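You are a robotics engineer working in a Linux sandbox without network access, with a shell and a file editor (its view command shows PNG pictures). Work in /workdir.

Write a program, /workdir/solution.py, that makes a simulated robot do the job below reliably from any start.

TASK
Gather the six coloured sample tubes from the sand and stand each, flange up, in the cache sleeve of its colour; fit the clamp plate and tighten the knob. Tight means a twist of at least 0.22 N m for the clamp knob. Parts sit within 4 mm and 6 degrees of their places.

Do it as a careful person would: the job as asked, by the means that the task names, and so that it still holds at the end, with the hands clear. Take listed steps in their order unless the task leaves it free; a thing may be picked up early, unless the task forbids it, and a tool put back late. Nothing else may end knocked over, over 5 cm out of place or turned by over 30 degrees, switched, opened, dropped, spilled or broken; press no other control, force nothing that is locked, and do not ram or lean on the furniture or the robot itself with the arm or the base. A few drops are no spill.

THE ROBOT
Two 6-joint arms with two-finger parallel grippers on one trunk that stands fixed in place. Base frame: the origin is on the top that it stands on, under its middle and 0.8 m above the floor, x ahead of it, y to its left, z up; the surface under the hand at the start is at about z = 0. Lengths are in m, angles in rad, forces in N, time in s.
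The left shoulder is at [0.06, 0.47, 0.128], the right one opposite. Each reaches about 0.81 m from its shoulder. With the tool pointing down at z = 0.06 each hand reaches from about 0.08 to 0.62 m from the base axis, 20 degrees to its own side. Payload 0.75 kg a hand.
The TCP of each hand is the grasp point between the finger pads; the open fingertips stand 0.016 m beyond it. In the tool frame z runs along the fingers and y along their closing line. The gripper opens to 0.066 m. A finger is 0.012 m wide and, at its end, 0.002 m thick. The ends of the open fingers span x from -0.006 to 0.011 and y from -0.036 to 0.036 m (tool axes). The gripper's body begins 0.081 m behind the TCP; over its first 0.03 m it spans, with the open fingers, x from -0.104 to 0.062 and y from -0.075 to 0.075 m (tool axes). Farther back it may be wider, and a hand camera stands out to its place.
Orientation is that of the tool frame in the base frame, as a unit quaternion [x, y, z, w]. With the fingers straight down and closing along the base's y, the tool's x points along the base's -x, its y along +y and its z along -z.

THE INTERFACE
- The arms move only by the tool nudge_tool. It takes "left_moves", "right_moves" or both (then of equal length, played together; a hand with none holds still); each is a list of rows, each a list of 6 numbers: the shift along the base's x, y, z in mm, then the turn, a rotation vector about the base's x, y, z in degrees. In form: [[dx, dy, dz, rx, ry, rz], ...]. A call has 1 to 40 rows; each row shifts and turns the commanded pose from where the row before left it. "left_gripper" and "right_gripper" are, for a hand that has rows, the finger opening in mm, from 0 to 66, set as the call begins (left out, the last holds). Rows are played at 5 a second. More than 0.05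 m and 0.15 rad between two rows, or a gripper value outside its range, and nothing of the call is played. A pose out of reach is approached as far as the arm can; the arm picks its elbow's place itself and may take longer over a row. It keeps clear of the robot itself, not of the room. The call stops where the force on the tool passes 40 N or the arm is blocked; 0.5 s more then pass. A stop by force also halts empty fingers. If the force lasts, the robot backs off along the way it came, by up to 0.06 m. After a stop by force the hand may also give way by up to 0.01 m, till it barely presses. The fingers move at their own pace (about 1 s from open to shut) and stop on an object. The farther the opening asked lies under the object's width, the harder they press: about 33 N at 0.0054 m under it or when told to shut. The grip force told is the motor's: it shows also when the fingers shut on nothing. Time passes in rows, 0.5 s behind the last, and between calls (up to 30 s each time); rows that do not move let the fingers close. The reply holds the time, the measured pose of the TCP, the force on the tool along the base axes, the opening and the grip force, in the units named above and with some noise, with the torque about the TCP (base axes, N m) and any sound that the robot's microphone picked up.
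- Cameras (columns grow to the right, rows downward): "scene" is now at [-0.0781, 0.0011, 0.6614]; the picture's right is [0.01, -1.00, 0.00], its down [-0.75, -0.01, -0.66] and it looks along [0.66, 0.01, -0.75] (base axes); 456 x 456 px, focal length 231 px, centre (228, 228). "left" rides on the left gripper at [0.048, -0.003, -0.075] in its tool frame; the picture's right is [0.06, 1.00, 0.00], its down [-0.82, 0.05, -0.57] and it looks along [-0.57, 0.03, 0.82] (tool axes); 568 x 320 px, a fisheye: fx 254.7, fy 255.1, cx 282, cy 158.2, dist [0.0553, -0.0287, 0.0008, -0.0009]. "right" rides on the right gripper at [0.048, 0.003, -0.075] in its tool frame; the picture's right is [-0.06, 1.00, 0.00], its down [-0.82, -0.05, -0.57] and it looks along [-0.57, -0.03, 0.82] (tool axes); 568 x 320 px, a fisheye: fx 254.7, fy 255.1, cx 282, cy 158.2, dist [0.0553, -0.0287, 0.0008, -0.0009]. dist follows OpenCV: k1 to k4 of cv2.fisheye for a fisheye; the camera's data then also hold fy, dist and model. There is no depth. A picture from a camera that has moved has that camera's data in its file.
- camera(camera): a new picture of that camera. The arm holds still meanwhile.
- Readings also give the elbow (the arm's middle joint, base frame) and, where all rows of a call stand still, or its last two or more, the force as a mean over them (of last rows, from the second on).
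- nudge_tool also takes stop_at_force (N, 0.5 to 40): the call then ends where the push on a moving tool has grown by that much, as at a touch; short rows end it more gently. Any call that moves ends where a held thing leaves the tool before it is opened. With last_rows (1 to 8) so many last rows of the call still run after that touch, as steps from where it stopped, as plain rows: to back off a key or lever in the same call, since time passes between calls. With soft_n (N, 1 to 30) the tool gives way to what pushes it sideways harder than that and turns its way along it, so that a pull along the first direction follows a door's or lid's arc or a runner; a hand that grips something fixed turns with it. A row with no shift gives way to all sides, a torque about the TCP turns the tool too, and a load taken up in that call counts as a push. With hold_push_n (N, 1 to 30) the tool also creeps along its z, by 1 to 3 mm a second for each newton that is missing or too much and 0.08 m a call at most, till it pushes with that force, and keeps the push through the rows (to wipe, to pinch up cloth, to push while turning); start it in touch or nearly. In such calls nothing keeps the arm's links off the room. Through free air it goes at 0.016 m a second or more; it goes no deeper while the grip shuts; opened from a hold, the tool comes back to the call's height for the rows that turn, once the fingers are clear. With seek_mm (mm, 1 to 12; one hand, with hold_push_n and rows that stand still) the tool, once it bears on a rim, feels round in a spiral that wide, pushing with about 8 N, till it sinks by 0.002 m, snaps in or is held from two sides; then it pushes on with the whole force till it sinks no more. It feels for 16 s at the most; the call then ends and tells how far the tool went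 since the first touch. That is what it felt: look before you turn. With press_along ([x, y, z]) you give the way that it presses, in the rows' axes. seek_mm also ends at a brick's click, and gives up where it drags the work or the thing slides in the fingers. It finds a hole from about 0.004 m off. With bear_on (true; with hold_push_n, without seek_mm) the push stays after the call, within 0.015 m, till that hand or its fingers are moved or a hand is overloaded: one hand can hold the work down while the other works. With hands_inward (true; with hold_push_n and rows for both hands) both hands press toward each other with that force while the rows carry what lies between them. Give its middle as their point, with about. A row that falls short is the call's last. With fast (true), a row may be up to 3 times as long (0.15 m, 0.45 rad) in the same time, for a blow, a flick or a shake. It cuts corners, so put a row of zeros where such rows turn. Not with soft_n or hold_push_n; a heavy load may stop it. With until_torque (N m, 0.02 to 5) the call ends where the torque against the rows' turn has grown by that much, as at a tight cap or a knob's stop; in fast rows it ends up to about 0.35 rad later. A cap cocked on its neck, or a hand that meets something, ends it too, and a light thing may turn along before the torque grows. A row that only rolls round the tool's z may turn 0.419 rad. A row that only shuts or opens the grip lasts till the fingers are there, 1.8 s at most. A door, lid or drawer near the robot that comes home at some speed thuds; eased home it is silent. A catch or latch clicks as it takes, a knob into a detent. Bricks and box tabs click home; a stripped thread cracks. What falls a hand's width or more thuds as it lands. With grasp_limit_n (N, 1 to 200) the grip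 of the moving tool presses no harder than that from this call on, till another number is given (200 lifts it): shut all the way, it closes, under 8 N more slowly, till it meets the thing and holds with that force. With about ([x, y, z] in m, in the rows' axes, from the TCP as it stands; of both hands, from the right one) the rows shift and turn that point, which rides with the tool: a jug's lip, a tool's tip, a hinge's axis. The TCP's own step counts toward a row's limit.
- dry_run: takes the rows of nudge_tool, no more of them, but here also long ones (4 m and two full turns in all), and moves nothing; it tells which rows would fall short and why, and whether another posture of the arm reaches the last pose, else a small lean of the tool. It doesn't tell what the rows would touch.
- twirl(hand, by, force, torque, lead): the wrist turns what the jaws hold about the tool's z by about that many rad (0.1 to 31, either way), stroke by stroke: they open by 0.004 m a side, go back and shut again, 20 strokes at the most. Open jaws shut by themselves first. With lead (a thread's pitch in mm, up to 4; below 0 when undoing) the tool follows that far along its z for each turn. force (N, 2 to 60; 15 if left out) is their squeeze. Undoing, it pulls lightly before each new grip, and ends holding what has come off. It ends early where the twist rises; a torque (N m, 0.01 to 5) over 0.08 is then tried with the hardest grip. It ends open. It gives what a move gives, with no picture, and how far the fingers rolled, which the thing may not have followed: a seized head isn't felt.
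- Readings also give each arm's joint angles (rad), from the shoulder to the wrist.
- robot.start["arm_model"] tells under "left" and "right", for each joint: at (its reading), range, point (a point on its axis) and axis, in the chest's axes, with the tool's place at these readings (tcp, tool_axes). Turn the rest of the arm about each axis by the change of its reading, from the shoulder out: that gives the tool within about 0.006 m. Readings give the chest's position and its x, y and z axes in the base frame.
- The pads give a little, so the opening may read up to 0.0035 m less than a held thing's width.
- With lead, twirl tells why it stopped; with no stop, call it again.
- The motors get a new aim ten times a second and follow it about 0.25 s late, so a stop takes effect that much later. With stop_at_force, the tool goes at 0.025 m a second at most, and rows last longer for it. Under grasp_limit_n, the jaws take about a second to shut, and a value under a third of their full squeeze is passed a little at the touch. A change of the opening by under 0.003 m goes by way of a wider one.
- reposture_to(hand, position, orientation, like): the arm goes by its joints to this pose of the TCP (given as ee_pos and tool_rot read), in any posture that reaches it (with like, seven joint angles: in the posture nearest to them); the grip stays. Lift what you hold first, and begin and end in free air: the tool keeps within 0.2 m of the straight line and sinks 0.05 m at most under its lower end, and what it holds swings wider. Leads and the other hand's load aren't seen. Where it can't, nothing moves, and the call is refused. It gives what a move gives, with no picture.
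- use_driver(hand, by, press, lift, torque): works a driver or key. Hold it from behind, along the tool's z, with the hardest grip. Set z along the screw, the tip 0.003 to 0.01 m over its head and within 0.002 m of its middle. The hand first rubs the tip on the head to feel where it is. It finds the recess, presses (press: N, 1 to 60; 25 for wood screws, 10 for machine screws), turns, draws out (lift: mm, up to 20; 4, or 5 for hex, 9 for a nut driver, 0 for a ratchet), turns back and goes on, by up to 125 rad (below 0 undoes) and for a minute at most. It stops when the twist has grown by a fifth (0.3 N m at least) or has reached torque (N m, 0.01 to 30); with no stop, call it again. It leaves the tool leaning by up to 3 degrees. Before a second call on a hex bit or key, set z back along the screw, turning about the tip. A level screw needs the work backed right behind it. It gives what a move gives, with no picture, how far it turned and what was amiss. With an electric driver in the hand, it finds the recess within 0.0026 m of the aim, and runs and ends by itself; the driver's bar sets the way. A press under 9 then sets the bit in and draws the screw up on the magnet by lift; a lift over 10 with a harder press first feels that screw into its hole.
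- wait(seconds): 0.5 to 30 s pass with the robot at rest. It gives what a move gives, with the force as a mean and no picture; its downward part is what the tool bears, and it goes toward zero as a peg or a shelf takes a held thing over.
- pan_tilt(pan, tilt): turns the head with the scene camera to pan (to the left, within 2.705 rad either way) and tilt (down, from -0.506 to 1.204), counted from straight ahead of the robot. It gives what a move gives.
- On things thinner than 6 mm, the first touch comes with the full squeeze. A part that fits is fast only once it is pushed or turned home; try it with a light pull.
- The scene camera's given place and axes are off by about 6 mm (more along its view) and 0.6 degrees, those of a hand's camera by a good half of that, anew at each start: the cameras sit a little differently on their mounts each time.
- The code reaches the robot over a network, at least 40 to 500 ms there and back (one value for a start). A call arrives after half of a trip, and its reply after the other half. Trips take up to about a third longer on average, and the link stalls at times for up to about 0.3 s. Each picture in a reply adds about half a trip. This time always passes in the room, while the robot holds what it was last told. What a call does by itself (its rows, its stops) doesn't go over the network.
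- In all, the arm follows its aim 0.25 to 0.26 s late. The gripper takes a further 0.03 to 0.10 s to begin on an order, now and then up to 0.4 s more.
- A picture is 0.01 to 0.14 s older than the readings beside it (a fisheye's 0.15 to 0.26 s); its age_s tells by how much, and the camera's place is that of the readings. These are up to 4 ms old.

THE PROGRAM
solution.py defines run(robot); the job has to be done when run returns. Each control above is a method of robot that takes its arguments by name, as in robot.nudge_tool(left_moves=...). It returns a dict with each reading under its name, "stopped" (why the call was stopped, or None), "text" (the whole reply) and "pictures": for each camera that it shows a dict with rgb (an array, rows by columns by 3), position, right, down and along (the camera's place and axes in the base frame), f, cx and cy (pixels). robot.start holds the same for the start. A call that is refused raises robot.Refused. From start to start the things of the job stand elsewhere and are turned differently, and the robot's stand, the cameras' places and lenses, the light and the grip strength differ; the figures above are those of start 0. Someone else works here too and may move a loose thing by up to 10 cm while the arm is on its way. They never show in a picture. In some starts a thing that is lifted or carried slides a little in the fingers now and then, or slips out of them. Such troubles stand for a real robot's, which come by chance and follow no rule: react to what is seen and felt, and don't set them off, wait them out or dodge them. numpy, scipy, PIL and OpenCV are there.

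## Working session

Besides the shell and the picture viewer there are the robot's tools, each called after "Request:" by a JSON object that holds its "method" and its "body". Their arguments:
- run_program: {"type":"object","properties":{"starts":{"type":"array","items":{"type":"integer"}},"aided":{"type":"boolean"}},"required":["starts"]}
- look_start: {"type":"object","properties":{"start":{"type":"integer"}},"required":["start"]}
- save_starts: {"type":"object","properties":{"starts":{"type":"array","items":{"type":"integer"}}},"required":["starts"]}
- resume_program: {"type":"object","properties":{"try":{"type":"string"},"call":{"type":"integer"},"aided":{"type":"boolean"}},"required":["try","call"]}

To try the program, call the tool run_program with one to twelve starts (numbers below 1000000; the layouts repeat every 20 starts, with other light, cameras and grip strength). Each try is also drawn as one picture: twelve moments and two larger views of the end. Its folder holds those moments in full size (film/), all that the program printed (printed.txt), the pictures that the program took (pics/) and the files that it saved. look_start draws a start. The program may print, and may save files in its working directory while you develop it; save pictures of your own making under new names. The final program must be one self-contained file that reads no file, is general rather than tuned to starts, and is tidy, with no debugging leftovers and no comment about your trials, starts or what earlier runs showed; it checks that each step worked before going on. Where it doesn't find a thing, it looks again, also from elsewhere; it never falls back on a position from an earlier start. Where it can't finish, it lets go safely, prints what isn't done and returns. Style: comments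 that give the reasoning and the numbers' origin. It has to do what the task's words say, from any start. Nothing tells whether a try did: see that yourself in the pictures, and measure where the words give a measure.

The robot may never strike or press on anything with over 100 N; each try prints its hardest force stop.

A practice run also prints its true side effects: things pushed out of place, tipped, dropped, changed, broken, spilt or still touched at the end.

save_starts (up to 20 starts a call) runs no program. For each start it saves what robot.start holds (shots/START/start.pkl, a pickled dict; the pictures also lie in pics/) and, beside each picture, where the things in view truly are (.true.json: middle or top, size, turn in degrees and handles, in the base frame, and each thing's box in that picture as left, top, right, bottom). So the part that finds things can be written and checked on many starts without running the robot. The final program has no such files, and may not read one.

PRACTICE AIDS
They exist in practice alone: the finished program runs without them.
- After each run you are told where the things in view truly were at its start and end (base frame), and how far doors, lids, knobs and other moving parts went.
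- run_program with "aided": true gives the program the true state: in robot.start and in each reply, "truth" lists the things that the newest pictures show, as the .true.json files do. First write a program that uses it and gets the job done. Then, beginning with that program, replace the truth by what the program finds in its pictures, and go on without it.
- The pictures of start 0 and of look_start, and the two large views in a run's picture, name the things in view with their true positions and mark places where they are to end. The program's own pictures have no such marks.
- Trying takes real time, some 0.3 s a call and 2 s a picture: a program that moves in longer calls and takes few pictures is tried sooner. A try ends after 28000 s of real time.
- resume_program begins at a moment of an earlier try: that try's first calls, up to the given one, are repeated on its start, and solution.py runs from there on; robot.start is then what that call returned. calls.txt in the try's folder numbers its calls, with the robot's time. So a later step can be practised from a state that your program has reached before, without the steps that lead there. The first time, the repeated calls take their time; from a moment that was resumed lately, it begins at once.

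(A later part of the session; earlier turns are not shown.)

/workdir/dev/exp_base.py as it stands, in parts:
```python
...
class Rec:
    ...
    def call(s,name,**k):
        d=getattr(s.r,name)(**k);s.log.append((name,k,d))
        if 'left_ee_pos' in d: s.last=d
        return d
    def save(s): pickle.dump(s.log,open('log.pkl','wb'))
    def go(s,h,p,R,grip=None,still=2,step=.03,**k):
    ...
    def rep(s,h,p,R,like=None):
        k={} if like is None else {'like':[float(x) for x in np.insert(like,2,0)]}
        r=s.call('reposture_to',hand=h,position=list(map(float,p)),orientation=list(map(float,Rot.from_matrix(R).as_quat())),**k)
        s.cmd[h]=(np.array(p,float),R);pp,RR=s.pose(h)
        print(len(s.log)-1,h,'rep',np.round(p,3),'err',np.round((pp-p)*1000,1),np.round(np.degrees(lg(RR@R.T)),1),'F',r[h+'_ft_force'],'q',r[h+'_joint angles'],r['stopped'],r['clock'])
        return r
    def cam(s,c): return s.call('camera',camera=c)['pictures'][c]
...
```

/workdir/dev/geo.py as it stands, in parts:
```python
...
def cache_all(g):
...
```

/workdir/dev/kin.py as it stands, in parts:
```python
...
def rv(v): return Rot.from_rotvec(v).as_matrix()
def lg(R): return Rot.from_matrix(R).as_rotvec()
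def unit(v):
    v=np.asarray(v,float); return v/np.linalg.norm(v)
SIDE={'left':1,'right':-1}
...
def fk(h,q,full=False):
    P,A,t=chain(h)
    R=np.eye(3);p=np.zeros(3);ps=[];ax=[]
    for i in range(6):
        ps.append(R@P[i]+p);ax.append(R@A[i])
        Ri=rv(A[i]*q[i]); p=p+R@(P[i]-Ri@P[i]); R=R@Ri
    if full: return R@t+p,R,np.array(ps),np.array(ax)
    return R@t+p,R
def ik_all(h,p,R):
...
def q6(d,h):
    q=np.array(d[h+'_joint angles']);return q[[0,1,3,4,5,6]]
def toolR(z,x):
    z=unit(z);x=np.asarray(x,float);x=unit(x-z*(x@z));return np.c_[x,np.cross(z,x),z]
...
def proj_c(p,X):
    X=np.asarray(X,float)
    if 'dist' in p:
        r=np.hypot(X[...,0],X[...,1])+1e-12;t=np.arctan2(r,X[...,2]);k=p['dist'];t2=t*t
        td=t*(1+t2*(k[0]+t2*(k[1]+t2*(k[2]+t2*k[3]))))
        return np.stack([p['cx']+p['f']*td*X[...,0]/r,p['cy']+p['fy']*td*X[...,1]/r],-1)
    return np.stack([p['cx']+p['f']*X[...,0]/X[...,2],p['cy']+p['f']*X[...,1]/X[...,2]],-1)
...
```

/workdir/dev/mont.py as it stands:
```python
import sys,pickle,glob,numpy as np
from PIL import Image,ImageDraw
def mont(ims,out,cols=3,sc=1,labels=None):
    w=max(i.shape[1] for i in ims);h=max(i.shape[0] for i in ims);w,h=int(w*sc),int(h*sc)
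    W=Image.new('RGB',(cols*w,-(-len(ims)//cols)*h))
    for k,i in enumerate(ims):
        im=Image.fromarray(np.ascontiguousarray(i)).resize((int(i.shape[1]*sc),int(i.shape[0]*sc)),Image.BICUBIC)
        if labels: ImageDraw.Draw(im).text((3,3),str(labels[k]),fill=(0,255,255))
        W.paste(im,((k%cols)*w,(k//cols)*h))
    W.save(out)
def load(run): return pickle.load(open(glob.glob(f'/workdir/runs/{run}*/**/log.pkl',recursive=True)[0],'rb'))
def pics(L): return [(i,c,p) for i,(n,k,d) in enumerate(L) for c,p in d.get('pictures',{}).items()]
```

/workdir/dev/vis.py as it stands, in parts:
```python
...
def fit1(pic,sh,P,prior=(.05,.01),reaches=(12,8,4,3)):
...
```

```bash
cd /workdir/dev; cat >> exp_base.py <<'EOF'
def look(az,el):
    az,el=np.radians(az),np.radians(el)
    z=np.array([np.cos(az)*np.cos(el),np.sin(az)*np.cos(el),-np.sin(el)])
    x=-np.array([np.cos(az)*np.sin(el),np.sin(az)*np.sin(el),np.cos(el)])
    return toolR(z,x)
def goq(r,h,q,still=2,n=None,grip=None,**k):
    q0=r.qc[h];q=np.array(q,float)
    n=n or int(max(1,np.ceil(np.abs(q-q0).max()/.08)))
    rows=[];p0,R0=r.cmd[h]
    for i in range(1,n+1):
        p,R=fk(h,q0+(q-q0)*i/n);rows.append(list(map(float,np.r_[(p-p0)*1000,np.degrees(lg(R@R0.T))])));p0,R0=p,R
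    a={h+'_moves':rows+[[0]*6]*still}
    if grip is not None:a[h+'_gripper']=grip
    d=r.call('nudge_tool',**a,**k);r.cmd[h]=(p0,R0);r.qc[h]=q
    print(len(r.log)-1,h,'dq',np.round((q-q0)*1000).astype(int),'e',np.round((q6(d,h)-q)*1000).astype(int),'F',d[h+'_ft_force'],'T',d[h+'_torque'],d['stopped'])
    return d
EOF
cat > e2.py <<'EOF'
def run(robot):
    r=Rec(robot);r.qc={h:q6(robot.start,h) for h in SIDE}
    try:
        h='right'
        q=ik_all(h,np.array([.33,-.2,.25]),look(45,50))[0]
        goq(r,h,q);goq(r,h,q,10)
        for s in [.004]*3+[-.004]*12+[.004]*12+[.05,-.05,.1,-.1]:
            q=q+s;goq(r,h,q,0)
        r.call('wait',seconds=5);print(q6(r.last,h)-q)
        # fingers at several openings, for their outline
        for g in (66,45,23,0,66):
            goq(r,h,q,7,grip=g);r.cam(h)
        # through the wrist's singular posture to the flipped one
        for t in ([q[0],q[1],q[2],0,.5,1.5],[q[0],q[1]-.1,q[2]+.1,0,-.5,1.5],[q[0],q[1]-.1,q[2]+.1,1.5,-.5,1.5],[q[0],q[1]-.1,q[2]+.1,2.8,-.5,.3],[q[0],q[1]-.1,q[2]+.1,2.8,.4,.3]):
            goq(r,h,t)
        r.cam(h);r.cam('scene')
        print(robot.dry_run(right_moves=[[0,0,100,0,0,0],[400,0,0,0,0,0]])['text'])
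    finally: r.save()
EOF
cat kin.py exp_base.py e2.py > ../solution.py
```

```text
(no output)
```

Request:
{"method": "run_program", "body": {"starts": [6]}}

```text
start 6: the program crashed; ended at 34 s after 30 calls; force stops 0; side effects: none; picture: runs/004_start6/film.png
truly, at the start (base frame, m): red sample tube middle [0.262, -0.039, 0.016], turned 0.0 degrees; yellow sample tube middle [0.464, -0.33, 0.016], turned 72.0 degrees; green sample tube middle [0.28, 0.184, 0.016], turned -168.0 degrees; blue sample tube middle [0.419, -0.215, 0.016], turned 84.0 degrees; orange sample tube middle [0.369, -0.079, 0.016], turned 36.0 degrees; purple sample tube middle [0.456, 0.32, 0.016], turned -66.0 degrees; clamp plate middle [0.459, 0.182, 0.054], turned -90.0 degrees; clamp knob middle [0.377, 0.102, 0.042], turned -90.0 degrees; crust crumb middle [0.307, -0.035, 0.004], turned -38.0 degrees; sample cache middle [0.45, 0.071, 0.134], turned -90.0 degrees; crust crumb middle [0.304, -0.079, 0.004], turned 0.0 degrees; crust crumb middle [0.309, 0.232, 0.004], turned 4.0 degrees; crust crumb middle [0.251, 0.197, 0.004], turned -1.0 degrees; crust crumb middle [0.338, 0.157, 0.004], turned -90.0 degrees; crust crumb middle [0.316, 0.143, 0.004], turned -83.0 degrees; crust crumb middle [0.353, 0.21, 0.004], turned -29.0 degrees
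truly, at the end (base frame, m): red sample tube middle [0.262, -0.039, 0.016], turned 0.0 degrees; yellow sample tube middle [0.464, -0.33, 0.016], turned 72.0 degrees; green sample tube middle [0.28, 0.184, 0.016], turned -168.0 degrees; blue sample tube middle [0.419, -0.215, 0.016], turned 84.0 degrees; orange sample tube middle [0.369, -0.079, 0.016], turned 36.0 degrees; purple sample tube middle [0.456, 0.32, 0.016], turned -66.0 degrees; clamp plate middle [0.459, 0.182, 0.054], turned -90.0 degrees; clamp knob middle [0.377, 0.102, 0.042], turned -90.0 degrees; crust crumb middle [0.314, -0.188, 0.003], turned 82.0 degrees; crust crumb middle [0.304, -0.203, 0.003], turned 88.0 degrees; crust crumb middle [0.334, -0.152, 0.004], turned 28.0 degrees; crust crumb middle [0.269, -0.163, 0.004], turned -37.0 degrees; crust crumb middle [0.309, 0.232, 0.004], turned 4.0 degrees; crust crumb middle [0.251, 0.197, 0.004], turned -1.0 degrees; crust crumb middle [0.338, 0.157, 0.004], turned -90.0 degrees; crust crumb middle [0.316, 0.143, 0.004], turned -83.0 degrees
4 -4 -4 -4] e [ -9   0   3  46  24 -45] F [-1.7, 1.4, -3.2] T [-0.09, 0.08, -0.07] None
14 right dq [-4 -4 -4 -4 -4 -4] e [ -9   1   1  45  23 -41] F [0.1, 0.7, -2.8] T [-0.07, 0.17, 0.01] None
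15 right dq [-4 -4 -4 -4 -4 -4] e [ -8   3  -2  47  31 -40] F [-0.1, 1.7, -4.6] T [0.04, -0.02, -0.1] None
16 right dq [-4 -4 -4 -4 -4 -4] e [ -9   5  -6  49  35 -45] F [-1.3, 0.7, -2.9] T [0.03, 0.13, -0.08] None
17 right dq [-4 -4 -4 -4 -4 -4] e [ -7   7  -4  46  30 -39] F [-0.7, 1.0, -4.7] T [-0.02, 0.16, -0.08] None
18 right dq [4 4 4 4 4 4] e [-11   2  -8  48  22 -48] F [0.4, 1.7, -0.5] T [-0.1, 0.09, -0.06] None
19 right dq [4 4 4 4 4 4] e [-15  -2 -12  49  20 -52] F [1.2, 1.4, 1.1] T [0.01, -0.06, 0.03] None
20 right dq [4 4 4 4 4 4] e [-19  -6 -16  47  23 -56] F [1.1, 0.4, 1.7] T [-0.01, -0.06, 0.05] None
21 right dq [4 4 4 4 4 4] e [-21  -9 -17  48  23 -55] F [-0.3, -0.9, 1.9] T [0.0, -0.19, 0.05] None
22 right dq [4 4 4 4 4 4] e [-25 -13 -17  47  22 -56] F [1.5, -0.2, 3.3] T [-0.05, -0.14, 0.08] None
23 right dq [4 4 4 4 4 4] e [-19 -10 -18  38  22 -44] F [1.0, -1.3, 1.8] T [0.05, -0.06, 0.09] None
24 right dq [4 4 4 4 4 4] e [-18 -14 -15  34  19 -37] F [0.6, -1.0, 2.7] T [-0.04, -0.04, 0.09] None
25 right dq [4 4 4 4 4 4] e [-18 -11 -17  37  24 -41] F [0.8, -0.8, 0.9] T [0.07, -0.07, 0.0] None
26 right dq [4 4 4 4 4 4] e [-19 -13 -16  35  22 -40] F [0.2, 0.3, 3.8] T [-0.11, -0.02, 0.08] None
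27 right dq [4 4 4 4 4 4] e [-18 -13 -16  34  25 -44] F [1.1, 0.0, 1.8] T [0.02, -0.12, 0.07] None
28 right dq [4 4 4 4 4 4] e [-18 -14 -17  34  23 -39] F [1.4, -0.9, 2.3] T [-0.04, -0.13, 0.09] None
29 right dq [4 4 4 4 4 4] e [-19 -18 -10  33  19 -40] F [0.2, -0.8, 2.5] T [-0.04, -0.13, 0.09] None
Traceback (most recent call last):
  File "solution.py", line 119, in run
    q=q+s;goq(r,h,q,0)
          ~~~^^^^^^^^^
  File "solution.py", line 109, in goq
    d=r.call('nudge_tool',**a,**k);r.cmd[h]=(p0,R0);r.qc[h]=q
  File "solution.py", line 70, in call
    d=getattr(s.r,name)(**k);s.log.append((name,k,d))
Refused: row 1 steps farther than a row can; nothing moved
```

```bash
cd /workdir; cat runs/004*/printed.txt | cut -c1-150
```

```text
1 right dq [ -180 -1064  1621    -2 -1280  -955] e [-12   1 -12  38  27 -40] F [3.1, 6.0, 1.4] T [0.0, 0.06, -0.09] None
2 right dq [0 0 0 0 0 0] e [-14   1 -12  40  25 -40] F [3.2, 3.6, 1.9] T [0.0, 0.04, -0.08] None
3 right dq [4 4 4 4 4 4] e [-18  -3 -11  40  21 -44] F [2.8, 4.2, 3.0] T [-0.07, 0.02, 0.02] None
4 right dq [4 4 4 4 4 4] e [-22  -7 -13  39  23 -48] F [2.7, 0.5, 3.3] T [0.04, -0.14, 0.03] None
5 right dq [4 4 4 4 4 4] e [-24 -11 -12  42  22 -50] F [2.2, 0.5, 2.2] T [-0.03, -0.11, 0.08] None
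6 right dq [-4 -4 -4 -4 -4 -4] e [-20  -7  -8  46  21 -46] F [2.0, 0.9, 1.5] T [-0.06, 0.13, 0.01] None
7 right dq [-4 -4 -4 -4 -4 -4] e [-16  -3  -4  47  25 -42] F [-2.2, 0.9, -0.4] T [0.02, 0.13, -0.03] None
8 right dq [-4 -4 -4 -4 -4 -4] e [-15   1   0  47  25 -44] F [-1.8, 0.6, -2.1] T [-0.06, 0.11, -0.1] None
9 right dq [-4 -4 -4 -4 -4 -4] e [-11   2   4  44  28 -41] F [0.0, 0.0, -2.9] T [-0.02, 0.16, 0.01] None
10 right dq [-4 -4 -4 -4 -4 -4] e [-11   2   3  46  28 -44] F [-2.2, 1.6, -3.9] T [-0.1, 0.12, -0.1] None
11 right dq [-4 -4 -4 -4 -4 -4] e [ -9   1   3  42  27 -39] F [0.3, -0.3, -5.0] T [-0.07, 0.07, 0.07] None
12 right dq [-4 -4 -4 -4 -4 -4] e [ -6   1   2  39  26 -35] F [-1.2, 0.3, -3.9] T [-0.07, 0.11, 0.01] None
13 right dq [-4 -4 -4 -4 -4 -4] e [ -9   0   3  46  24 -45] F [-1.7, 1.4, -3.2] T [-0.09, 0.08, -0.07] None
14 right dq [-4 -4 -4 -4 -4 -4] e [ -9   1   1  45  23 -41] F [0.1, 0.7, -2.8] T [-0.07, 0.17, 0.01] None
15 right dq [-4 -4 -4 -4 -4 -4] e [ -8   3  -2  47  31 -40] F [-0.1, 1.7, -4.6] T [0.04, -0.02, -0.1] None
16 right dq [-4 -4 -4 -4 -4 -4] e [ -9   5  -6  49  35 -45] F [-1.3, 0.7, -2.9] T [0.03, 0.13, -0.08] None
17 right dq [-4 -4 -4 -4 -4 -4] e [ -7   7  -4  46  30 -39] F [-0.7, 1.0, -4.7] T [-0.02, 0.16, -0.08] None
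18 right dq [4 4 4 4 4 4] e [-11   2  -8  48  22 -48] F [0.4, 1.7, -0.5] T [-0.1, 0.09, -0.06] None
19 right dq [4 4 4 4 4 4] e [-15  -2 -12  49  20 -52] F [1.2, 1.4, 1.1] T [0.01, -0.06, 0.03] None
20 right dq [4 4 4 4 4 4] e [-19  -6 -16  47  23 -56] F [1.1, 0.4, 1.7] T [-0.01, -0.06, 0.05] None
21 right dq [4 4 4 4 4 4] e [-21  -9 -17  48  23 -55] F [-0.3, -0.9, 1.9] T [0.0, -0.19, 0.05] None
22 right dq [4 4 4 4 4 4] e [-25 -13 -17  47  22 -56] F [1.5, -0.2, 3.3] T [-0.05, -0.14, 0.08] None
23 right dq [4 4 4 4 4 4] e [-19 -10 -18  38  22 -44] F [1.0, -1.3, 1.8] T [0.05, -0.06, 0.09] None
24 right dq [4 4 4 4 4 4] e [-18 -14 -15  34  19 -37] F [0.6, -1.0, 2.7] T [-0.04, -0.04, 0.09] None
25 right dq [4 4 4 4 4 4] e [-18 -11 -17  37  24 -41] F [0.8, -0.8, 0.9] T [0.07, -0.07, 0.0] None
26 right dq [4 4 4 4 4 4] e [-19 -13 -16  35  22 -40] F [0.2, 0.3, 3.8] T [-0.11, -0.02, 0.08] None
27 right dq [4 4 4 4 4 4] e [-18 -13 -16  34  25 -44] F [1.1, 0.0, 1.8] T [0.02, -0.12, 0.07] None
28 right dq [4 4 4 4 4 4] e [-18 -14 -17  34  23 -39] F [1.4, -0.9, 2.3] T [-0.04, -0.13, 0.09] None
29 right dq [4 4 4 4 4 4] e [-19 -18 -10  33  19 -40] F [0.2, -0.8, 2.5] T [-0.04, -0.13, 0.09] None
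Traceback (most recent call last):
  File "solution.py", line 119, in run
    q=q+s;goq(r,h,q,0)
          ~~~^^^^^^^^^
  File "solution.py", line 109, in goq
    d=r.call('nudge_tool',**a,**k);r.cmd[h]=(p0,R0);r.qc[h]=q
  File "solution.py", line 70, in call
    d=getattr(s.r,name)(**k);s.log.append((name,k,d))
Refused: row 1 steps farther than a row can; nothing moved
```

```bash
cd /workdir/dev; sed -i 's|n=n or int(max(1,np.ceil(np.abs(q-q0).max()/.08)))|n=n or int(max(1,np.ceil(max(np.linalg.norm(fk(h,q0+(q-q0)*(a+.01))[0]-fk(h,q0+(q-q0)*a)[0])*100/.04 for a in np.linspace(0,1,9))),np.ceil(max(np.linalg.norm(lg(fk(h,q0+(q-q0)*(a+.01))[1]@fk(h,q0+(q-q0)*a)[1].T))*100/.13 for a in np.linspace(0,1,9)))))|' exp_base.py
cat > e2.py <<'EOF'
def run(robot):
    r=Rec(robot);r.qc={h:q6(robot.start,h) for h in SIDE}
    try:
        h='right'
        q=ik_all(h,np.array([.33,-.2,.25]),look(45,50))[0]
        r.rep(h,*fk(h,q),like=q);r.qc[h]=q
        goq(r,h,q);goq(r,h,q,10)
        for s in [.004]*6+[-.004]*10+[.001]*6+[.05,-.05,.1,-.1,.03,-.03,.03,-.03]:
            q=q+s;goq(r,h,q,0)
        r.call('wait',seconds=5);print(q6(r.last,h)-q)
        for g in (66,45,23,0,66):
            goq(r,h,q,7,grip=g);r.cam(h)
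        for t in ([q[0],q[1],q[2],0,.5,1.5],[q[0],q[1]-.1,q[2]+.1,0,-.5,1.5],[q[0],q[1]-.1,q[2]+.1,1.5,-.5,1.5],[q[0],q[1]-.1,q[2]+.1,2.8,-.5,.3],[q[0],q[1]-.1,q[2]+.1,2.8,.4,.3]):
            goq(r,h,t)
        r.cam(h);r.cam('scene')
        print(robot.dry_run(right_moves=[[0,0,100,0,0,0],[400,0,0,0,0,0]])['text'])
    finally: r.save()
EOF
cat kin.py exp_base.py e2.py > ../solution.py
```

```text
(no output)
```

Request:
{"method": "run_program", "body": {"starts": [6], "aided": true}}

```text
start 6: the program ran to its end; ended at 73 s after 52 calls; force stops 0; side effects: none; picture: runs/005_start6/film.png
truly, at the start (base frame, m): red sample tube middle [0.262, -0.039, 0.016], turned 0.0 degrees; yellow sample tube middle [0.464, -0.33, 0.016], turned 72.0 degrees; green sample tube middle [0.28, 0.184, 0.016], turned -168.0 degrees; blue sample tube middle [0.419, -0.215, 0.016], turned 84.0 degrees; orange sample tube middle [0.369, -0.079, 0.016], turned 36.0 degrees; purple sample tube middle [0.456, 0.32, 0.016], turned -66.0 degrees; clamp plate middle [0.459, 0.182, 0.054], turned -90.0 degrees; clamp knob middle [0.377, 0.102, 0.042], turned -90.0 degrees; crust crumb middle [0.307, -0.035, 0.004], turned -38.0 degrees; sample cache middle [0.45, 0.071, 0.134], turned -90.0 degrees; crust crumb middle [0.304, -0.079, 0.004], turned 0.0 degrees; crust crumb middle [0.309, 0.232, 0.004], turned 4.0 degrees; crust crumb middle [0.251, 0.197, 0.004], turned -1.0 degrees; crust crumb middle [0.338, 0.157, 0.004], turned -90.0 degrees; crust crumb middle [0.316, 0.143, 0.004], turned -83.0 degrees; crust crumb middle [0.353, 0.21, 0.004], turned -29.0 degrees
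truly, at the end (base frame, m): red sample tube middle [0.262, -0.039, 0.016], turned 0.0 degrees; yellow sample tube middle [0.464, -0.33, 0.016], turned 72.0 degrees; green sample tube middle [0.28, 0.184, 0.016], turned -168.0 degrees; blue sample tube middle [0.419, -0.215, 0.016], turned 84.0 degrees; orange sample tube middle [0.369, -0.079, 0.016], turned 36.0 degrees; purple sample tube middle [0.456, 0.32, 0.016], turned -66.0 degrees; clamp plate middle [0.459, 0.182, 0.054], turned -90.0 degrees; clamp knob middle [0.377, 0.102, 0.042], turned -90.0 degrees; crust crumb middle [0.309, 0.232, 0.004], turned 4.0 degrees; crust crumb middle [0.251, 0.197, 0.004], turned -1.0 degrees; crust crumb middle [0.338, 0.157, 0.004], turned -90.0 degrees; crust crumb middle [0.316, 0.143, 0.004], turned -83.0 degrees; crust crumb middle [0.255, 0.152, 0.003], turned -69.0 degrees; crust crumb middle [0.322, 0.27, 0.003], turned 74.0 degrees; crust crumb middle [0.269, 0.306, 0.003], turned -22.0 degrees; crust crumb middle [0.316, 0.312, 0.004], turned -1.0 degrees
[-0.1, 0.03, 0.07] None
23 right dq [1 1 1 1 1 1] e [ 0 13 12 -7  2  5] F [2.3, 0.9, 0.1] T [-0.07, 0.1, -0.01] None
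24 right dq [1 1 1 1 1 1] e [-1 12 11 -8  5  4] F [-0.2, -0.6, -1.4] T [0.0, -0.17, 0.06] None
25 right dq [1 1 1 1 1 1] e [-2 11 10 -9  6  5] F [2.6, 0.5, -0.3] T [-0.06, -0.06, 0.09] None
26 right dq [50 50 50 50 50 50] e [  4   7  -3 -14  -1   9] F [1.2, 0.8, 2.2] T [0.0, -0.19, 0.08] None
27 right dq [-50 -50 -50 -50 -50 -50] e [10 18 17  0 11  7] F [0.1, 0.9, -3.6] T [-0.02, 0.2, -0.05] None
28 right dq [100 100 100 100 100 100] e [-2 -2  3 -6  0 -1] F [1.5, 0.3, 1.8] T [0.03, -0.15, 0.13] None
29 right dq [-100 -100 -100 -100 -100 -100] e [ 7 22 22  1  4  8] F [-0.9, 0.2, -3.5] T [-0.04, 0.18, -0.04] None
30 right dq [30 30 30 30 30 30] e [  0   2   6 -10  -3   4] F [1.0, 0.5, 2.1] T [0.02, -0.09, -0.04] None
31 right dq [-30 -30 -30 -30 -30 -30] e [ 5 15 24  0  9  5] F [-1.0, 1.5, -2.7] T [-0.09, 0.13, -0.09] None
32 right dq [30 30 30 30 30 30] e [-7 -1  8 -6 -3 -8] F [1.4, -1.1, 2.9] T [-0.02, -0.17, 0.07] None
33 right dq [-30 -30 -30 -30 -30 -30] e [ -5  15  35  15  -1 -13] F [-0.5, 0.9, -4.1] T [-0.01, 0.13, -0.06] None
[-0.0074  0.0126  0.0311  0.008  -0.0052 -0.013 ]
35 right dq [0 0 0 0 0 0] e [ -7  13  29   8  -5 -13] F [-0.1, 0.4, -2.9] T [0.06, 0.02, -0.06] None
37 right dq [0 0 0 0 0 0] e [ -7  11  28   8  -5 -13] F [0.6, 0.9, -1.6] T [-0.03, 0.03, -0.07] None
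39 right dq [0 0 0 0 0 0] e [ -7  11  28   8  -8 -13] F [1.3, 1.4, -0.1] T [-0.07, 0.11, -0.06] None
41 right dq [0 0 0 0 0 0] e [ -7  11  26   8  -3 -13] F [1.7, 3.0, -0.9] T [-0.05, 0.11, -0.04] None
43 right dq [0 0 0 0 0 0] e [ -7   9  26   5  -3 -13] F [-0.2, -0.4, -1.7] T [0.1, -0.05, 0.02] None
45 right dq [   0    0    0   10 -271 1510] e [ -5   9  15  16  11 -22] F [-2.3, -3.5, -2.9] T [-0.12, 0.08, 0.05] None
46 right dq [    0  -100   100     0 -1000     0] e [   0   69  -53  155  524 -156] F [3.5, 3.8, 1.1] T [-0.11, 0.14, 0.09] None
47 right dq [   0    0    0 1500    0    0] e [-389  162  160  696  990 -795] F [-0.6, 1.0, 1.6] T [-0.08, -0.03, -0.07] None
48 right dq [    0     0     0  1300     0 -1200] e [ -367   286   130 -1437  1163  1302] F [-4.9, -1.9, -0.5] T [-0.08, -0.06, -0.1] None
49 right dq [  0   0   0   0 900   0] e [-307  352   -1 -707  752  463] F [-5.6, -2.6, -1.0] T [-0.04, 0.08, -0.17] None
right hand would fall short: row 2 (row 2: the arm is stretched; short by 0.156 m and 0.0 rad; no clear posture reaches the last pose from here)
```

```bash
cd /workdir; cat runs/005*/printed.txt | cut -c1-150 | head -34
```

```text
1 right rep [ 0.33 -0.2   0.25] err [-0.6  1.4 -8.2] [-0.9  1.2  0.2] F [2.5, 5.3, 3.1] q [0.789, -0.326, 0.0, 2.009, 0.002, 0.789, 0.0] None 2.7
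2 right dq [0 0 0 0 0 0] e [ 4 17  4  3  6 -2] F [3.2, 4.9, 2.1] T [-0.09, 0.1, -0.09] None
3 right dq [0 0 0 0 0 0] e [ 2 17  4  3  6 -2] F [1.9, 4.5, 2.1] T [-0.05, 0.07, -0.05] None
4 right dq [4 4 4 4 4 4] e [-2 13  1 -2  2 -6] F [3.6, 2.3, 2.4] T [0.12, -0.1, 0.05] None
5 right dq [4 4 4 4 4 4] e [ -6   9   4  -5   0 -10] F [2.3, 2.5, 1.6] T [0.01, -0.12, 0.03] None
6 right dq [4 4 4 4 4 4] e [ -8   5   7   5  -2 -12] F [1.8, -0.1, 1.8] T [-0.01, -0.09, 0.05] None
7 right dq [4 4 4 4 4 4] e [-3  4  5 -2  4 -4] F [0.8, -1.1, 2.3] T [0.07, -0.1, 0.06] None
8 right dq [4 4 4 4 4 4] e [-4  2  8 -6  0 -1] F [2.6, 1.6, 3.3] T [-0.1, 0.04, 0.08] None
9 right dq [4 4 4 4 4 4] e [-4  0  6 -5 -4  0] F [1.6, -0.2, 3.7] T [-0.01, -0.15, 0.08] None
10 right dq [-4 -4 -4 -4 -4 -4] e [ 0  6 12  1  5  1] F [-1.7, -0.6, -1.4] T [0.06, -0.09, -0.04] None
11 right dq [-4 -4 -4 -4 -4 -4] e [ 4 10 16 -2  8  5] F [0.3, -1.7, -3.0] T [-0.01, 0.01, 0.07] None
12 right dq [-4 -4 -4 -4 -4 -4] e [ 8 14 18 -3  6  9] F [1.7, 2.2, -1.3] T [-0.06, 0.16, -0.05] None
13 right dq [-4 -4 -4 -4 -4 -4] e [12 16 18 -1  9 11] F [-1.7, -0.8, -4.0] T [0.11, -0.04, -0.09] None
14 right dq [-4 -4 -4 -4 -4 -4] e [ 9 15 21  3  6  8] F [-0.2, 1.9, -2.7] T [-0.02, 0.16, -0.11] None
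15 right dq [-4 -4 -4 -4 -4 -4] e [ 9 17 19  0 10  3] F [0.0, 0.7, -3.6] T [0.01, 0.14, -0.08] None
16 right dq [-4 -4 -4 -4 -4 -4] e [11 14 20 -8 10  9] F [-0.4, -0.4, -3.3] T [-0.09, 0.08, 0.08] None
17 right dq [-4 -4 -4 -4 -4 -4] e [14 18 17 -6 12 13] F [-1.4, -0.1, -4.2] T [-0.07, 0.1, -0.03] None
18 right dq [-4 -4 -4 -4 -4 -4] e [ 9 18 19  2  8  5] F [-0.5, 2.0, -3.5] T [-0.02, 0.13, -0.06] None
19 right dq [-4 -4 -4 -4 -4 -4] e [ 4 19 20  6  6 -5] F [-0.4, -0.1, -5.0] T [-0.01, 0.04, 0.0] None
20 right dq [1 1 1 1 1 1] e [ 3 16 15 -6  7  5] F [1.3, -0.8, -2.3] T [-0.02, 0.04, 0.07] None
21 right dq [1 1 1 1 1 1] e [ 2 15 14 -7  4  7] F [0.4, 0.2, -2.4] T [0.02, -0.12, -0.01] None
22 right dq [1 1 1 1 1 1] e [ 1 14 13 -6  5  6] F [1.6, -0.1, -1.1] T [-0.1, 0.03, 0.07] None
23 right dq [1 1 1 1 1 1] e [ 0 13 12 -7  2  5] F [2.3, 0.9, 0.1] T [-0.07, 0.1, -0.01] None
24 right dq [1 1 1 1 1 1] e [-1 12 11 -8  5  4] F [-0.2, -0.6, -1.4] T [0.0, -0.17, 0.06] None
25 right dq [1 1 1 1 1 1] e [-2 11 10 -9  6  5] F [2.6, 0.5, -0.3] T [-0.06, -0.06, 0.09] None
26 right dq [50 50 50 50 50 50] e [  4   7  -3 -14  -1   9] F [1.2, 0.8, 2.2] T [0.0, -0.19, 0.08] None
27 right dq [-50 -50 -50 -50 -50 -50] e [10 18 17  0 11  7] F [0.1, 0.9, -3.6] T [-0.02, 0.2, -0.05] None
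28 right dq [100 100 100 100 100 100] e [-2 -2  3 -6  0 -1] F [1.5, 0.3, 1.8] T [0.03, -0.15, 0.13] None
29 right dq [-100 -100 -100 -100 -100 -100] e [ 7 22 22  1  4  8] F [-0.9, 0.2, -3.5] T [-0.04, 0.18, -0.04] None
30 right dq [30 30 30 30 30 30] e [  0   2   6 -10  -3   4] F [1.0, 0.5, 2.1] T [0.02, -0.09, -0.04] None
31 right dq [-30 -30 -30 -30 -30 -30] e [ 5 15 24  0  9  5] F [-1.0, 1.5, -2.7] T [-0.09, 0.13, -0.09] None
32 right dq [30 30 30 30 30 30] e [-7 -1  8 -6 -3 -8] F [1.4, -1.1, 2.9] T [-0.02, -0.17, 0.07] None
33 right dq [-30 -30 -30 -30 -30 -30] e [ -5  15  35  15  -1 -13] F [-0.5, 0.9, -4.1] T [-0.01, 0.13, -0.06] None
[-0.0074  0.0126  0.0311  0.008  -0.0052 -0.013 ]
```

```bash
cd /workdir/dev; cat > t.py <<'EOF'
for f in ['kin']: exec(open(f+'.py').read())
from mont import *
L=load('005');h='right'
p=np.array(L[1][1]['position']);R=Rot.from_quat(L[1][1]['orientation']).as_matrix()
for i,(n,k,d) in enumerate(L):
    if n!='nudge_tool':continue
    p0=p.copy()
    for r in k['right_moves']:
        p=p+np.array(r[:3])/1000;R=rv(np.radians(r[3:]))@R
    pm=np.array(d[h+'_ee_pos']);Rm=Rot.from_quat(d[h+'_tool_rot']).as_matrix()
    pf,Rf=fk(h,q6(d,h))
    print(i,len(k['right_moves']),((p-p0)*1000).round(1),'err',((pm-p)*1000).round(1),(lg(Rm@R.T)*1000).round(),'fk-read',((pf-pm)*1000).round(1),d['clock'])
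print(L[46][2]['text'][:600])
ims=[p['rgb'] for i,c,p in pics(L) if c=='right' and i>0]
mont(ims[:4],'../v/a.png',2,1.5)
EOF
python3 t.py; cat ../runs/005*/calls.txt | head -5 | cut -c1-200
```

```text
2 3 [0. 0. 0.] err [-0.8  1.3 -8.4] [-16.  21.   3.] fk-read [-0.3  0.2 -0.4] 4.1
3 11 [0. 0. 0.] err [-0.8  1.  -8.5] [-16.  21.   3.] fk-read [ 0.3 -0.1 -0.3] 7.0
4 1 [-2.1  0.9 -3.7] err [ 1.2 -0.3 -5.6] [-15.   8.   2.] fk-read [0.3 0.1 0.1] 8.0
5 1 [-2.1  0.8 -3.7] err [ 2.  -1.9 -4.8] [-14.   1.   3.] fk-read [ 0.4 -0.2 -0.1] 8.9
6 1 [-2.2  0.8 -3.7] err [ 1.7 -2.2 -3.9] [-6.  4. -1.] fk-read [-0.3  0.1 -0.5] 9.8
7 1 [-2.2  0.8 -3.7] err [ 0.9 -2.1 -4.2] [-13.   7.  -2.] fk-read [-0.6  0.2  0.2] 10.8
8 1 [-2.2  0.7 -3.7] err [ 0.6 -3.  -3.6] [-11.   2.  -4.] fk-read [ 0.2  0.2 -0.3] 11.7
9 1 [-2.2  0.7 -3.6] err [ 1.5 -2.5 -2.4] [-5. -3. -5.] fk-read [-0.2  0.5  0.5] 12.7
10 1 [ 2.2 -0.7  3.6] err [-1.3 -2.1 -6.7] [-12.  15.  -2.] fk-read [-0.5  0.1 -1. ] 13.6
11 1 [ 2.2 -0.7  3.7] err [ -2.8  -1.9 -10.3] [-21.  21.  -2.] fk-read [-0.4  0.1 -1. ] 14.6
12 1 [ 2.2 -0.8  3.7] err [ -3.9  -0.8 -13.2] [-24.  26.  -1.] fk-read [-0.   0.2 -0.1] 15.5
13 1 [ 2.2 -0.8  3.7] err [ -5.    0.4 -14.8] [-26.  33.   1.] fk-read [-0.4  0.2  0.3] 16.4
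14 1 [ 2.1 -0.8  3.7] err [ -4.8   0.1 -15.2] [-24.  35.   2.] fk-read [-0.2  0.   0. ] 17.4
15 1 [ 2.1 -0.9  3.7] err [ -4.5  -0.4 -15.6] [-30.  34.   7.] fk-read [-0.1  0.4 -0. ] 18.3
16 1 [ 2.1 -0.9  3.8] err [ -4.9  -0.2 -15. ] [-33.  30.   6.] fk-read [ 0.3 -0.3 -0. ] 19.3
17 1 [ 2.  -0.9  3.8] err [ -4.8   1.  -14.9] [-30.  35.   2.] fk-read [-0.2  0.1 -0.6] 20.2
18 1 [ 2.  -1.   3.8] err [ -4.   1. -16.] [-27.  37.   4.] fk-read [-0.2 -0.1  0.1] 21.2
19 1 [ 2.  -1.   3.8] err [ -2.8  -0.1 -16.1] [-28.  33.   5.] fk-read [-0.1  0.3 -0.5] 22.1
20 1 [-0.5  0.3 -1. ] err [ -0.9  -1.  -13.7] [-28.  26.  -1.] fk-read [-0.4 -0.1  0.3] 23.1
21 1 [-0.5  0.3 -1. ] err [ -0.4  -1.1 -12.5] [-23.  22.  -4.] fk-read [-0.2  0.1  0.3] 24.0
22 1 [-0.5  0.2 -1. ] err [ -0.2  -1.3 -11.5] [-23.  21.  -5.] fk-read [-0.3 -0.1  0. ] 24.9
23 1 [-0.5  0.2 -1. ] err [  0.3  -1.3 -10.3] [-23.  17.  -3.] fk-read [-0.1 -0.   0.1] 25.9
24 1 [-0.5  0.2 -1. ] err [ 0.3 -1.7 -9.8] [-22.  16.  -5.] fk-read [-0.  -0.3 -0.1] 26.8
25 1 [-0.5  0.2 -1. ] err [ 0.6 -2.3 -9. ] [-23.  14.  -3.] fk-read [-0.  -0.2 -0.1] 27.8
26 2 [-27.3   9.3 -45.8] err [ 2.   0.5 -1.3] [-8. -5. -2.] fk-read [-0.5  0.   0.1] 28.9
27 2 [27.3 -9.3 45.8] err [ -4.    0.7 -15.2] [-27.  34.   5.] fk-read [-0.4  0.1 -0.2] 30.2
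28 3 [-58.7  13.  -87.7] err [ 0.7 -1.8 -0.3] [-6. -5. -2.] fk-read [ 0.   0.  -0.1] 31.5
29 3 [ 58.7 -13.   87.7] err [ -3.    0.5 -18.3] [-29.  39.  -2.] fk-read [-0.2  0.   0.1] 32.9
30 1 [-15.9   6.3 -27.9] err [ 1.  -1.8 -2.6] [-7. -3. -4.] fk-read [-0.2  0.2 -0.2] 33.8
31 1 [15.9 -6.3 27.9] err [ -4.2  -1.5 -16.7] [-30.  34.   1.] fk-read [ 0.2  0.  -0.3] 34.9
32 1 [-15.9   6.3 -27.9] err [ 1.8 -3.4 -2.2] [-8. -6. -2.] fk-read [-0.  -0.1 -0.3] 35.9
33 1 [15.9 -6.3 27.9] err [ -2.7  -3.1 -19.7] [-26.  37.  -1.] fk-read [-0.5  0.  -0.7] 36.8
35 8 [0. 0. 0.] err [ -1.1  -3.2 -16. ] [-25.  26.   1.] fk-read [ 0.2 -0.1 -0.6] 44.9
37 8 [0. 0. 0.] err [ -1.   -3.2 -15.3] [-22.  25.   1.] fk-read [ 0.1 -0.1 -0.1] 47.8
39 8 [0. 0. 0.] err [ -0.6  -2.8 -14.6] [-19.  22.   2.] fk-read [ 0.  -0.2 -0.4] 50.9
41 8 [0. 0. 0.] err [ -0.9  -3.2 -14.6] [-21.  23.   1.] fk-read [ 0.  -0.  -0.2] 54.0
43 8 [0. 0. 0.] err [ -0.3  -3.6 -14. ] [-23.  20.   2.] fk-read [-0.5 -0.1 -0.1] 57.5
45 14 [24.1 25.6 41.1] err [ -0.4  -2.2 -13. ] [-26.  26.   2.] fk-read [-0.5  0.5  0.6] 61.4
46 10 [-11.6 -11.4 184.8] err [  25.7   26.3 -104.5] [-378.  384.    3.] fk-read [ 0.2 -0.1 -0.7] 63.2
47 14 [ 62.3 -72.7 -88.8] err [ 20.8  23.8 -95.9] [ -9.  60. 501.] fk-read [0.2 0.  0.1] 67.7
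48 7 [-49.4  40.5 -96.8] err [  19.4   19.6 -102.3] [193. 177. 426.] fk-read [-0.1  0.1 -0.3] 69.8
49 9 [-26.2  55.8 162.5] err [  23.6   22.  -103.2] [-101.  -97.  475.] fk-read [-0.4  0.3  0.4] 72.4
clock: 63.2
left_ee_pos: [0.3004, 0.1875, 0.2514]
left_tool_rot: [0.002, 1.0, 0.007, -0.005]
left_ft_force: [0.3, 0.5, -0.1]
left_torque: [0.0, 0.0, -0.03]
left_grip_width: 0.066
left_grip_force: 0.1
left_joint angles: [0.867, 0.056, 0.0, 1.426, 0.0, 1.679, 0.862]
left_elbow: [0.1082, 0.4132, 0.4254]
right_ee_pos: [0.3733, -0.1618, 0.3808]
right_tool_rot: [0.263, 0.697, 0.606, 0.279]
right_ft_force: [3.5, 3.8, 1.1]
right_torque: [-0.11, 0.14, 0.09]
right_grip_width: 0.0663
right_grip_force: 0.1
right_joint angles: [0.775, -0.386, 0.0, 2.044, 0.155, 0.024, 1.344]
right_elbow: [0.0201, -0.513, 0
1 2.7 s reposture_to
2 4.1 s nudge_tool
3 7.0 s nudge_tool
4 8.0 s nudge_tool
5 8.9 s nudge_tool
```

View /workdir/v/a.png

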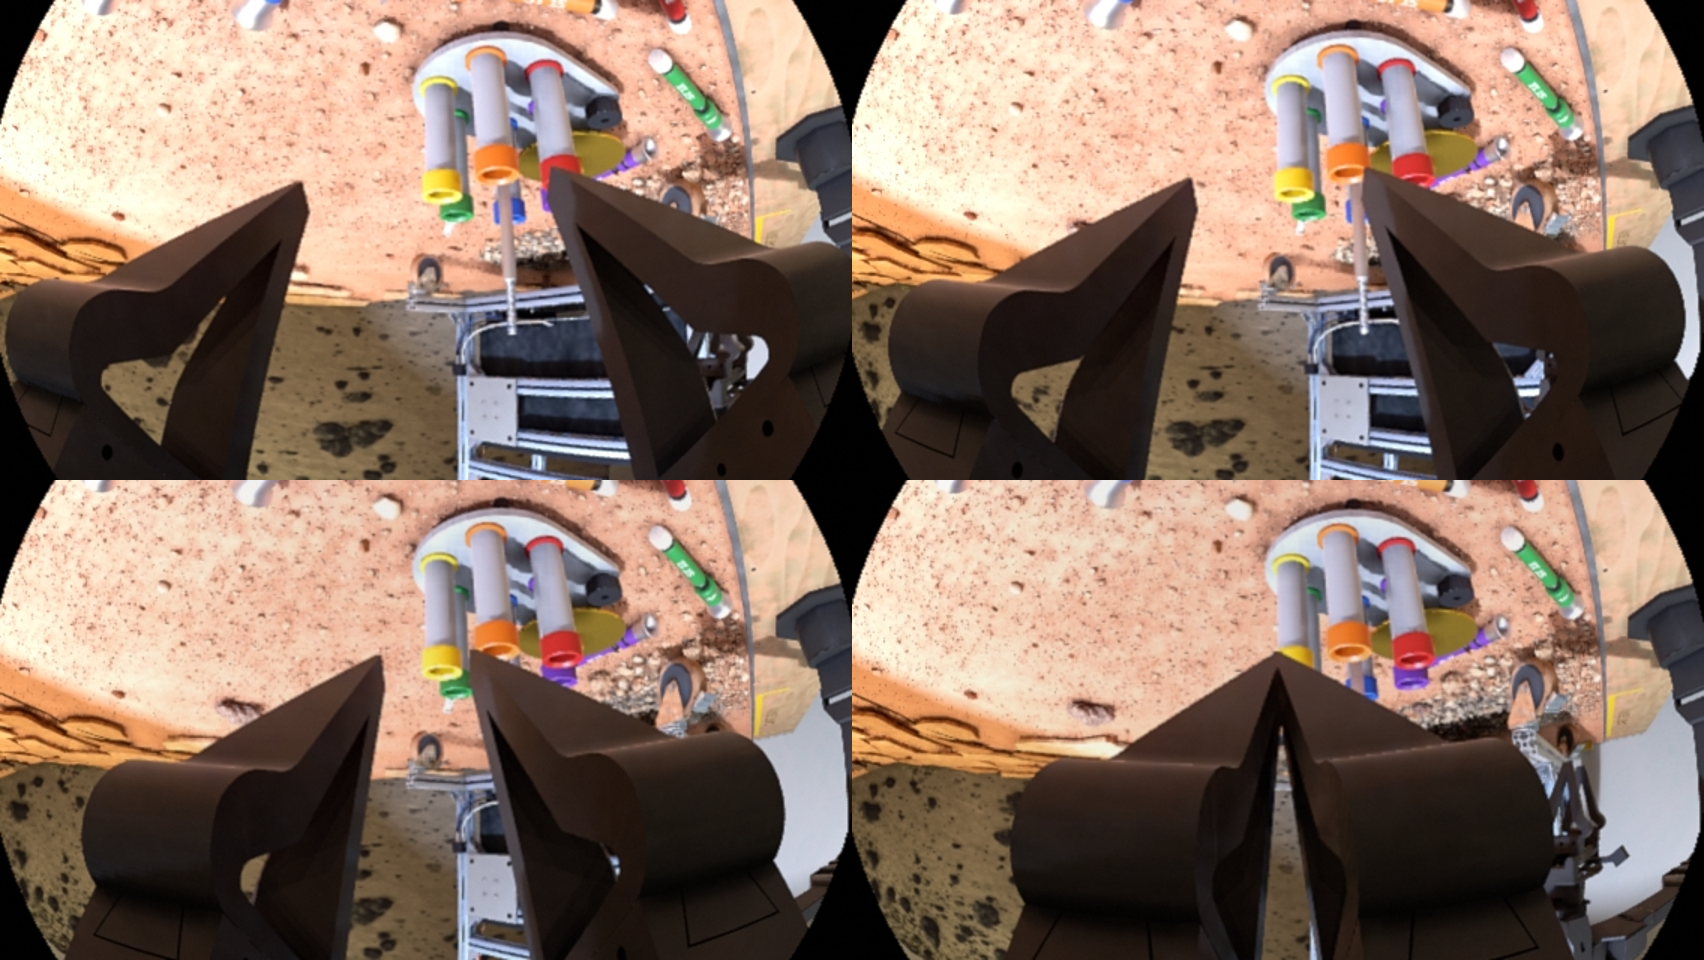

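```bash
cd /workdir/dev; cat > t.py <<'EOF'
for f in ['kin','vis','geo','cal']: exec(open(f+'.py').read())
from mont import *
L=load('003');P={i:(c,p) for i,c,p in pics(L) if i>3}
G,VV=pickle.load(open('c2.pkl','rb'));sh=cache_all(G1);C=np.array([.459,.0145,0])
TT={'red':([.262,-.039,.016],0),'orange':([.369,-.079,.016],36),'blue':([.419,-.215,.016],84),'purple':([.456,.32,.016],-66),'green':([.28,.184,.016],-168)}
ims=[];lab=[]
for i,T in VV:
    h,pic=P[i];T,q,E=fit1(pic,sh,T,reaches=(3,))
    for c,(m,yaw) in TT.items():
        a=np.radians(yaw-90);t=np.radians(93);ax=np.array([np.cos(a)*np.sin(t),np.sin(a)*np.sin(t),-np.cos(t)])
        m=np.array(m)-C;o=-T[1]@T[0];n=unit(np.cross(ax,m-o))
        s,w=np.meshgrid(np.arange(-.11,.11,.00025),np.arange(-.03,.03,.00025))
        X=m+s[...,None]*ax+w[...,None]*n;uv=proj_c(pic,X@T[0].T+T[1]).astype(np.float32)
        if uv.min()>0 and uv[...,1].max()<320 and uv[...,0].max()<560:
            im=cv2.remap(pic['rgb'],uv[...,0],uv[...,1],cv2.INTER_CUBIC)
            if im.mean()<110: continue
            for k in range(0,200,10): cv2.line(im,(int((k+12.5)*4),230 if k%50 else 215),(int((k+12.5)*4),240),(0,0,0),1)
            ims.append((np.linalg.norm(uv[120,0]-uv[120,-1]),im,(i,c,round(np.degrees(np.arccos(unit(o-m)@ax))))))
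ims.sort(key=lambda x:-x[0]);print([(round(x[0]),x[2]) for x in ims])
mont([x[1] for x in ims[:6]],'../v/a.png',2,1,[x[2] for x in ims])
EOF
python3 t.py
```

```text
[(151, (32, 'orange', 85)), (149, (27, 'red', 115)), (124, (5, 'red', 118)), (122, (9, 'orange', 128)), (115, (13, 'blue', 109)), (114, (11, 'orange', 140)), (111, (23, 'orange', 129)), (109, (21, 'blue', 115)), (98, (34, 'green', 137)), (98, (17, 'purple', 37)), (96, (29, 'orange', 129)), (89, (40, 'purple', 55)), (88, (48, 'purple', 67)), (87, (36, 'green', 148)), (86, (50, 'green', 134)), (83, (38, 'purple', 50)), (83, (46, 'purple', 60)), (80, (32, 'purple', 56)), (79, (42, 'purple', 39)), (75, (44, 'purple', 44)), (70, (50, 'purple', 51)), (65, (46, 'green', 150))]
```

View /workdir/v/a.png

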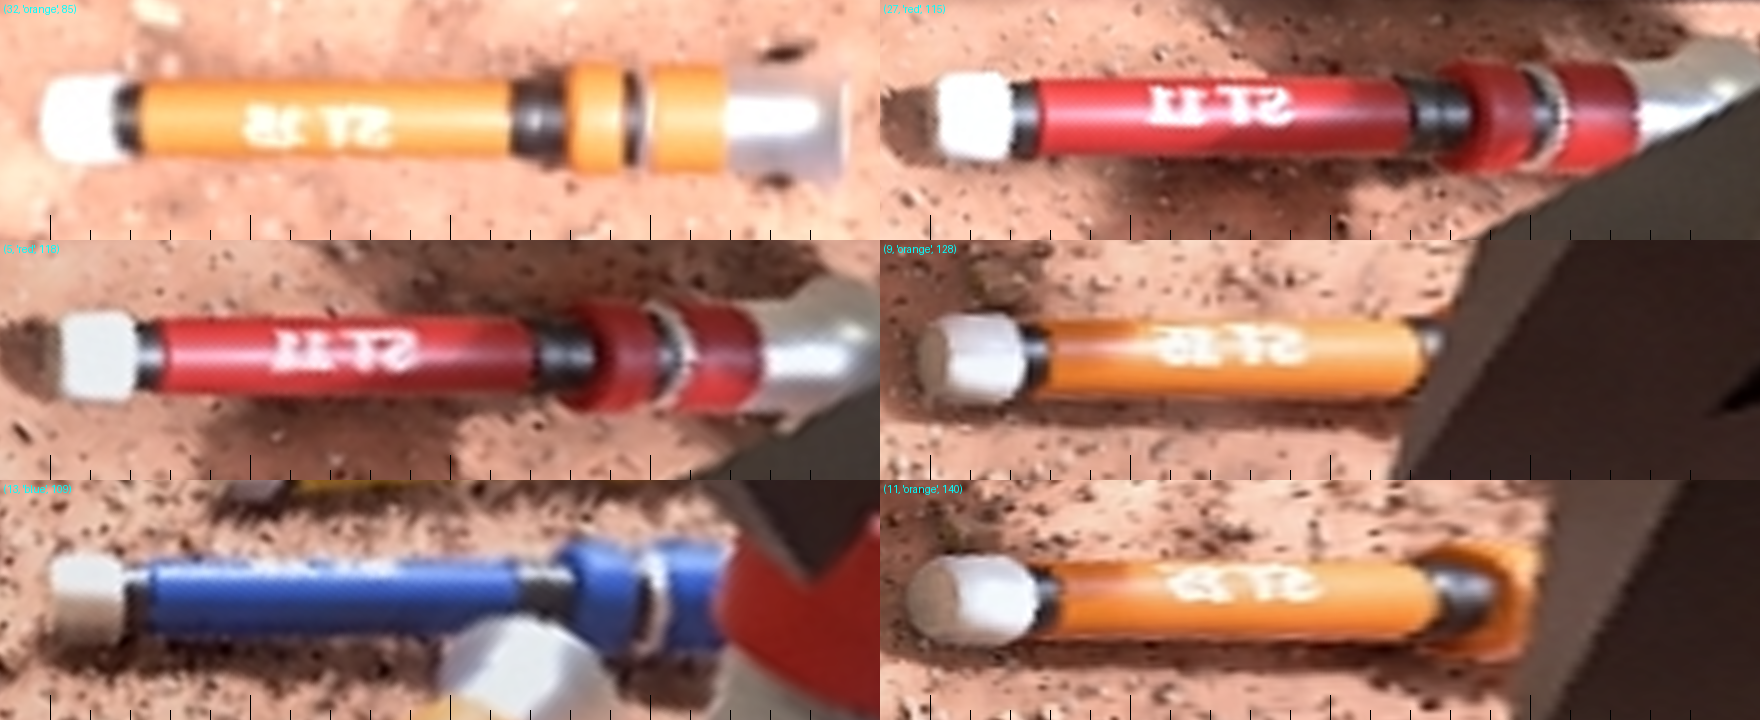

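```bash
cd /workdir/dev; cat > e3.py <<'EOF'
def run(robot):
    r=Rec(robot)
    try:
        r.go('left',[.24,.22,.30],look(-60,80))
        r.go('left',[.20,.14,.24],look(-80,35))
        r.go('right',[.24,-.10,.25],look(60,90),grip=27)
        for az in (100,55,10,-35,-80):
            r.go('right',[.24,-.07,.17],look(az,90),still=4);r.cam('left')
        r.go('right',[.24,-.07,.22],look(10,90),still=4)
        r.go('right',[.24,-.0,.22],look(90,45),still=4);r.cam('left')
    finally: r.save()
EOF
cat kin.py exp_base.py e3.py > ../solution.py
```

```text
(no output)
```

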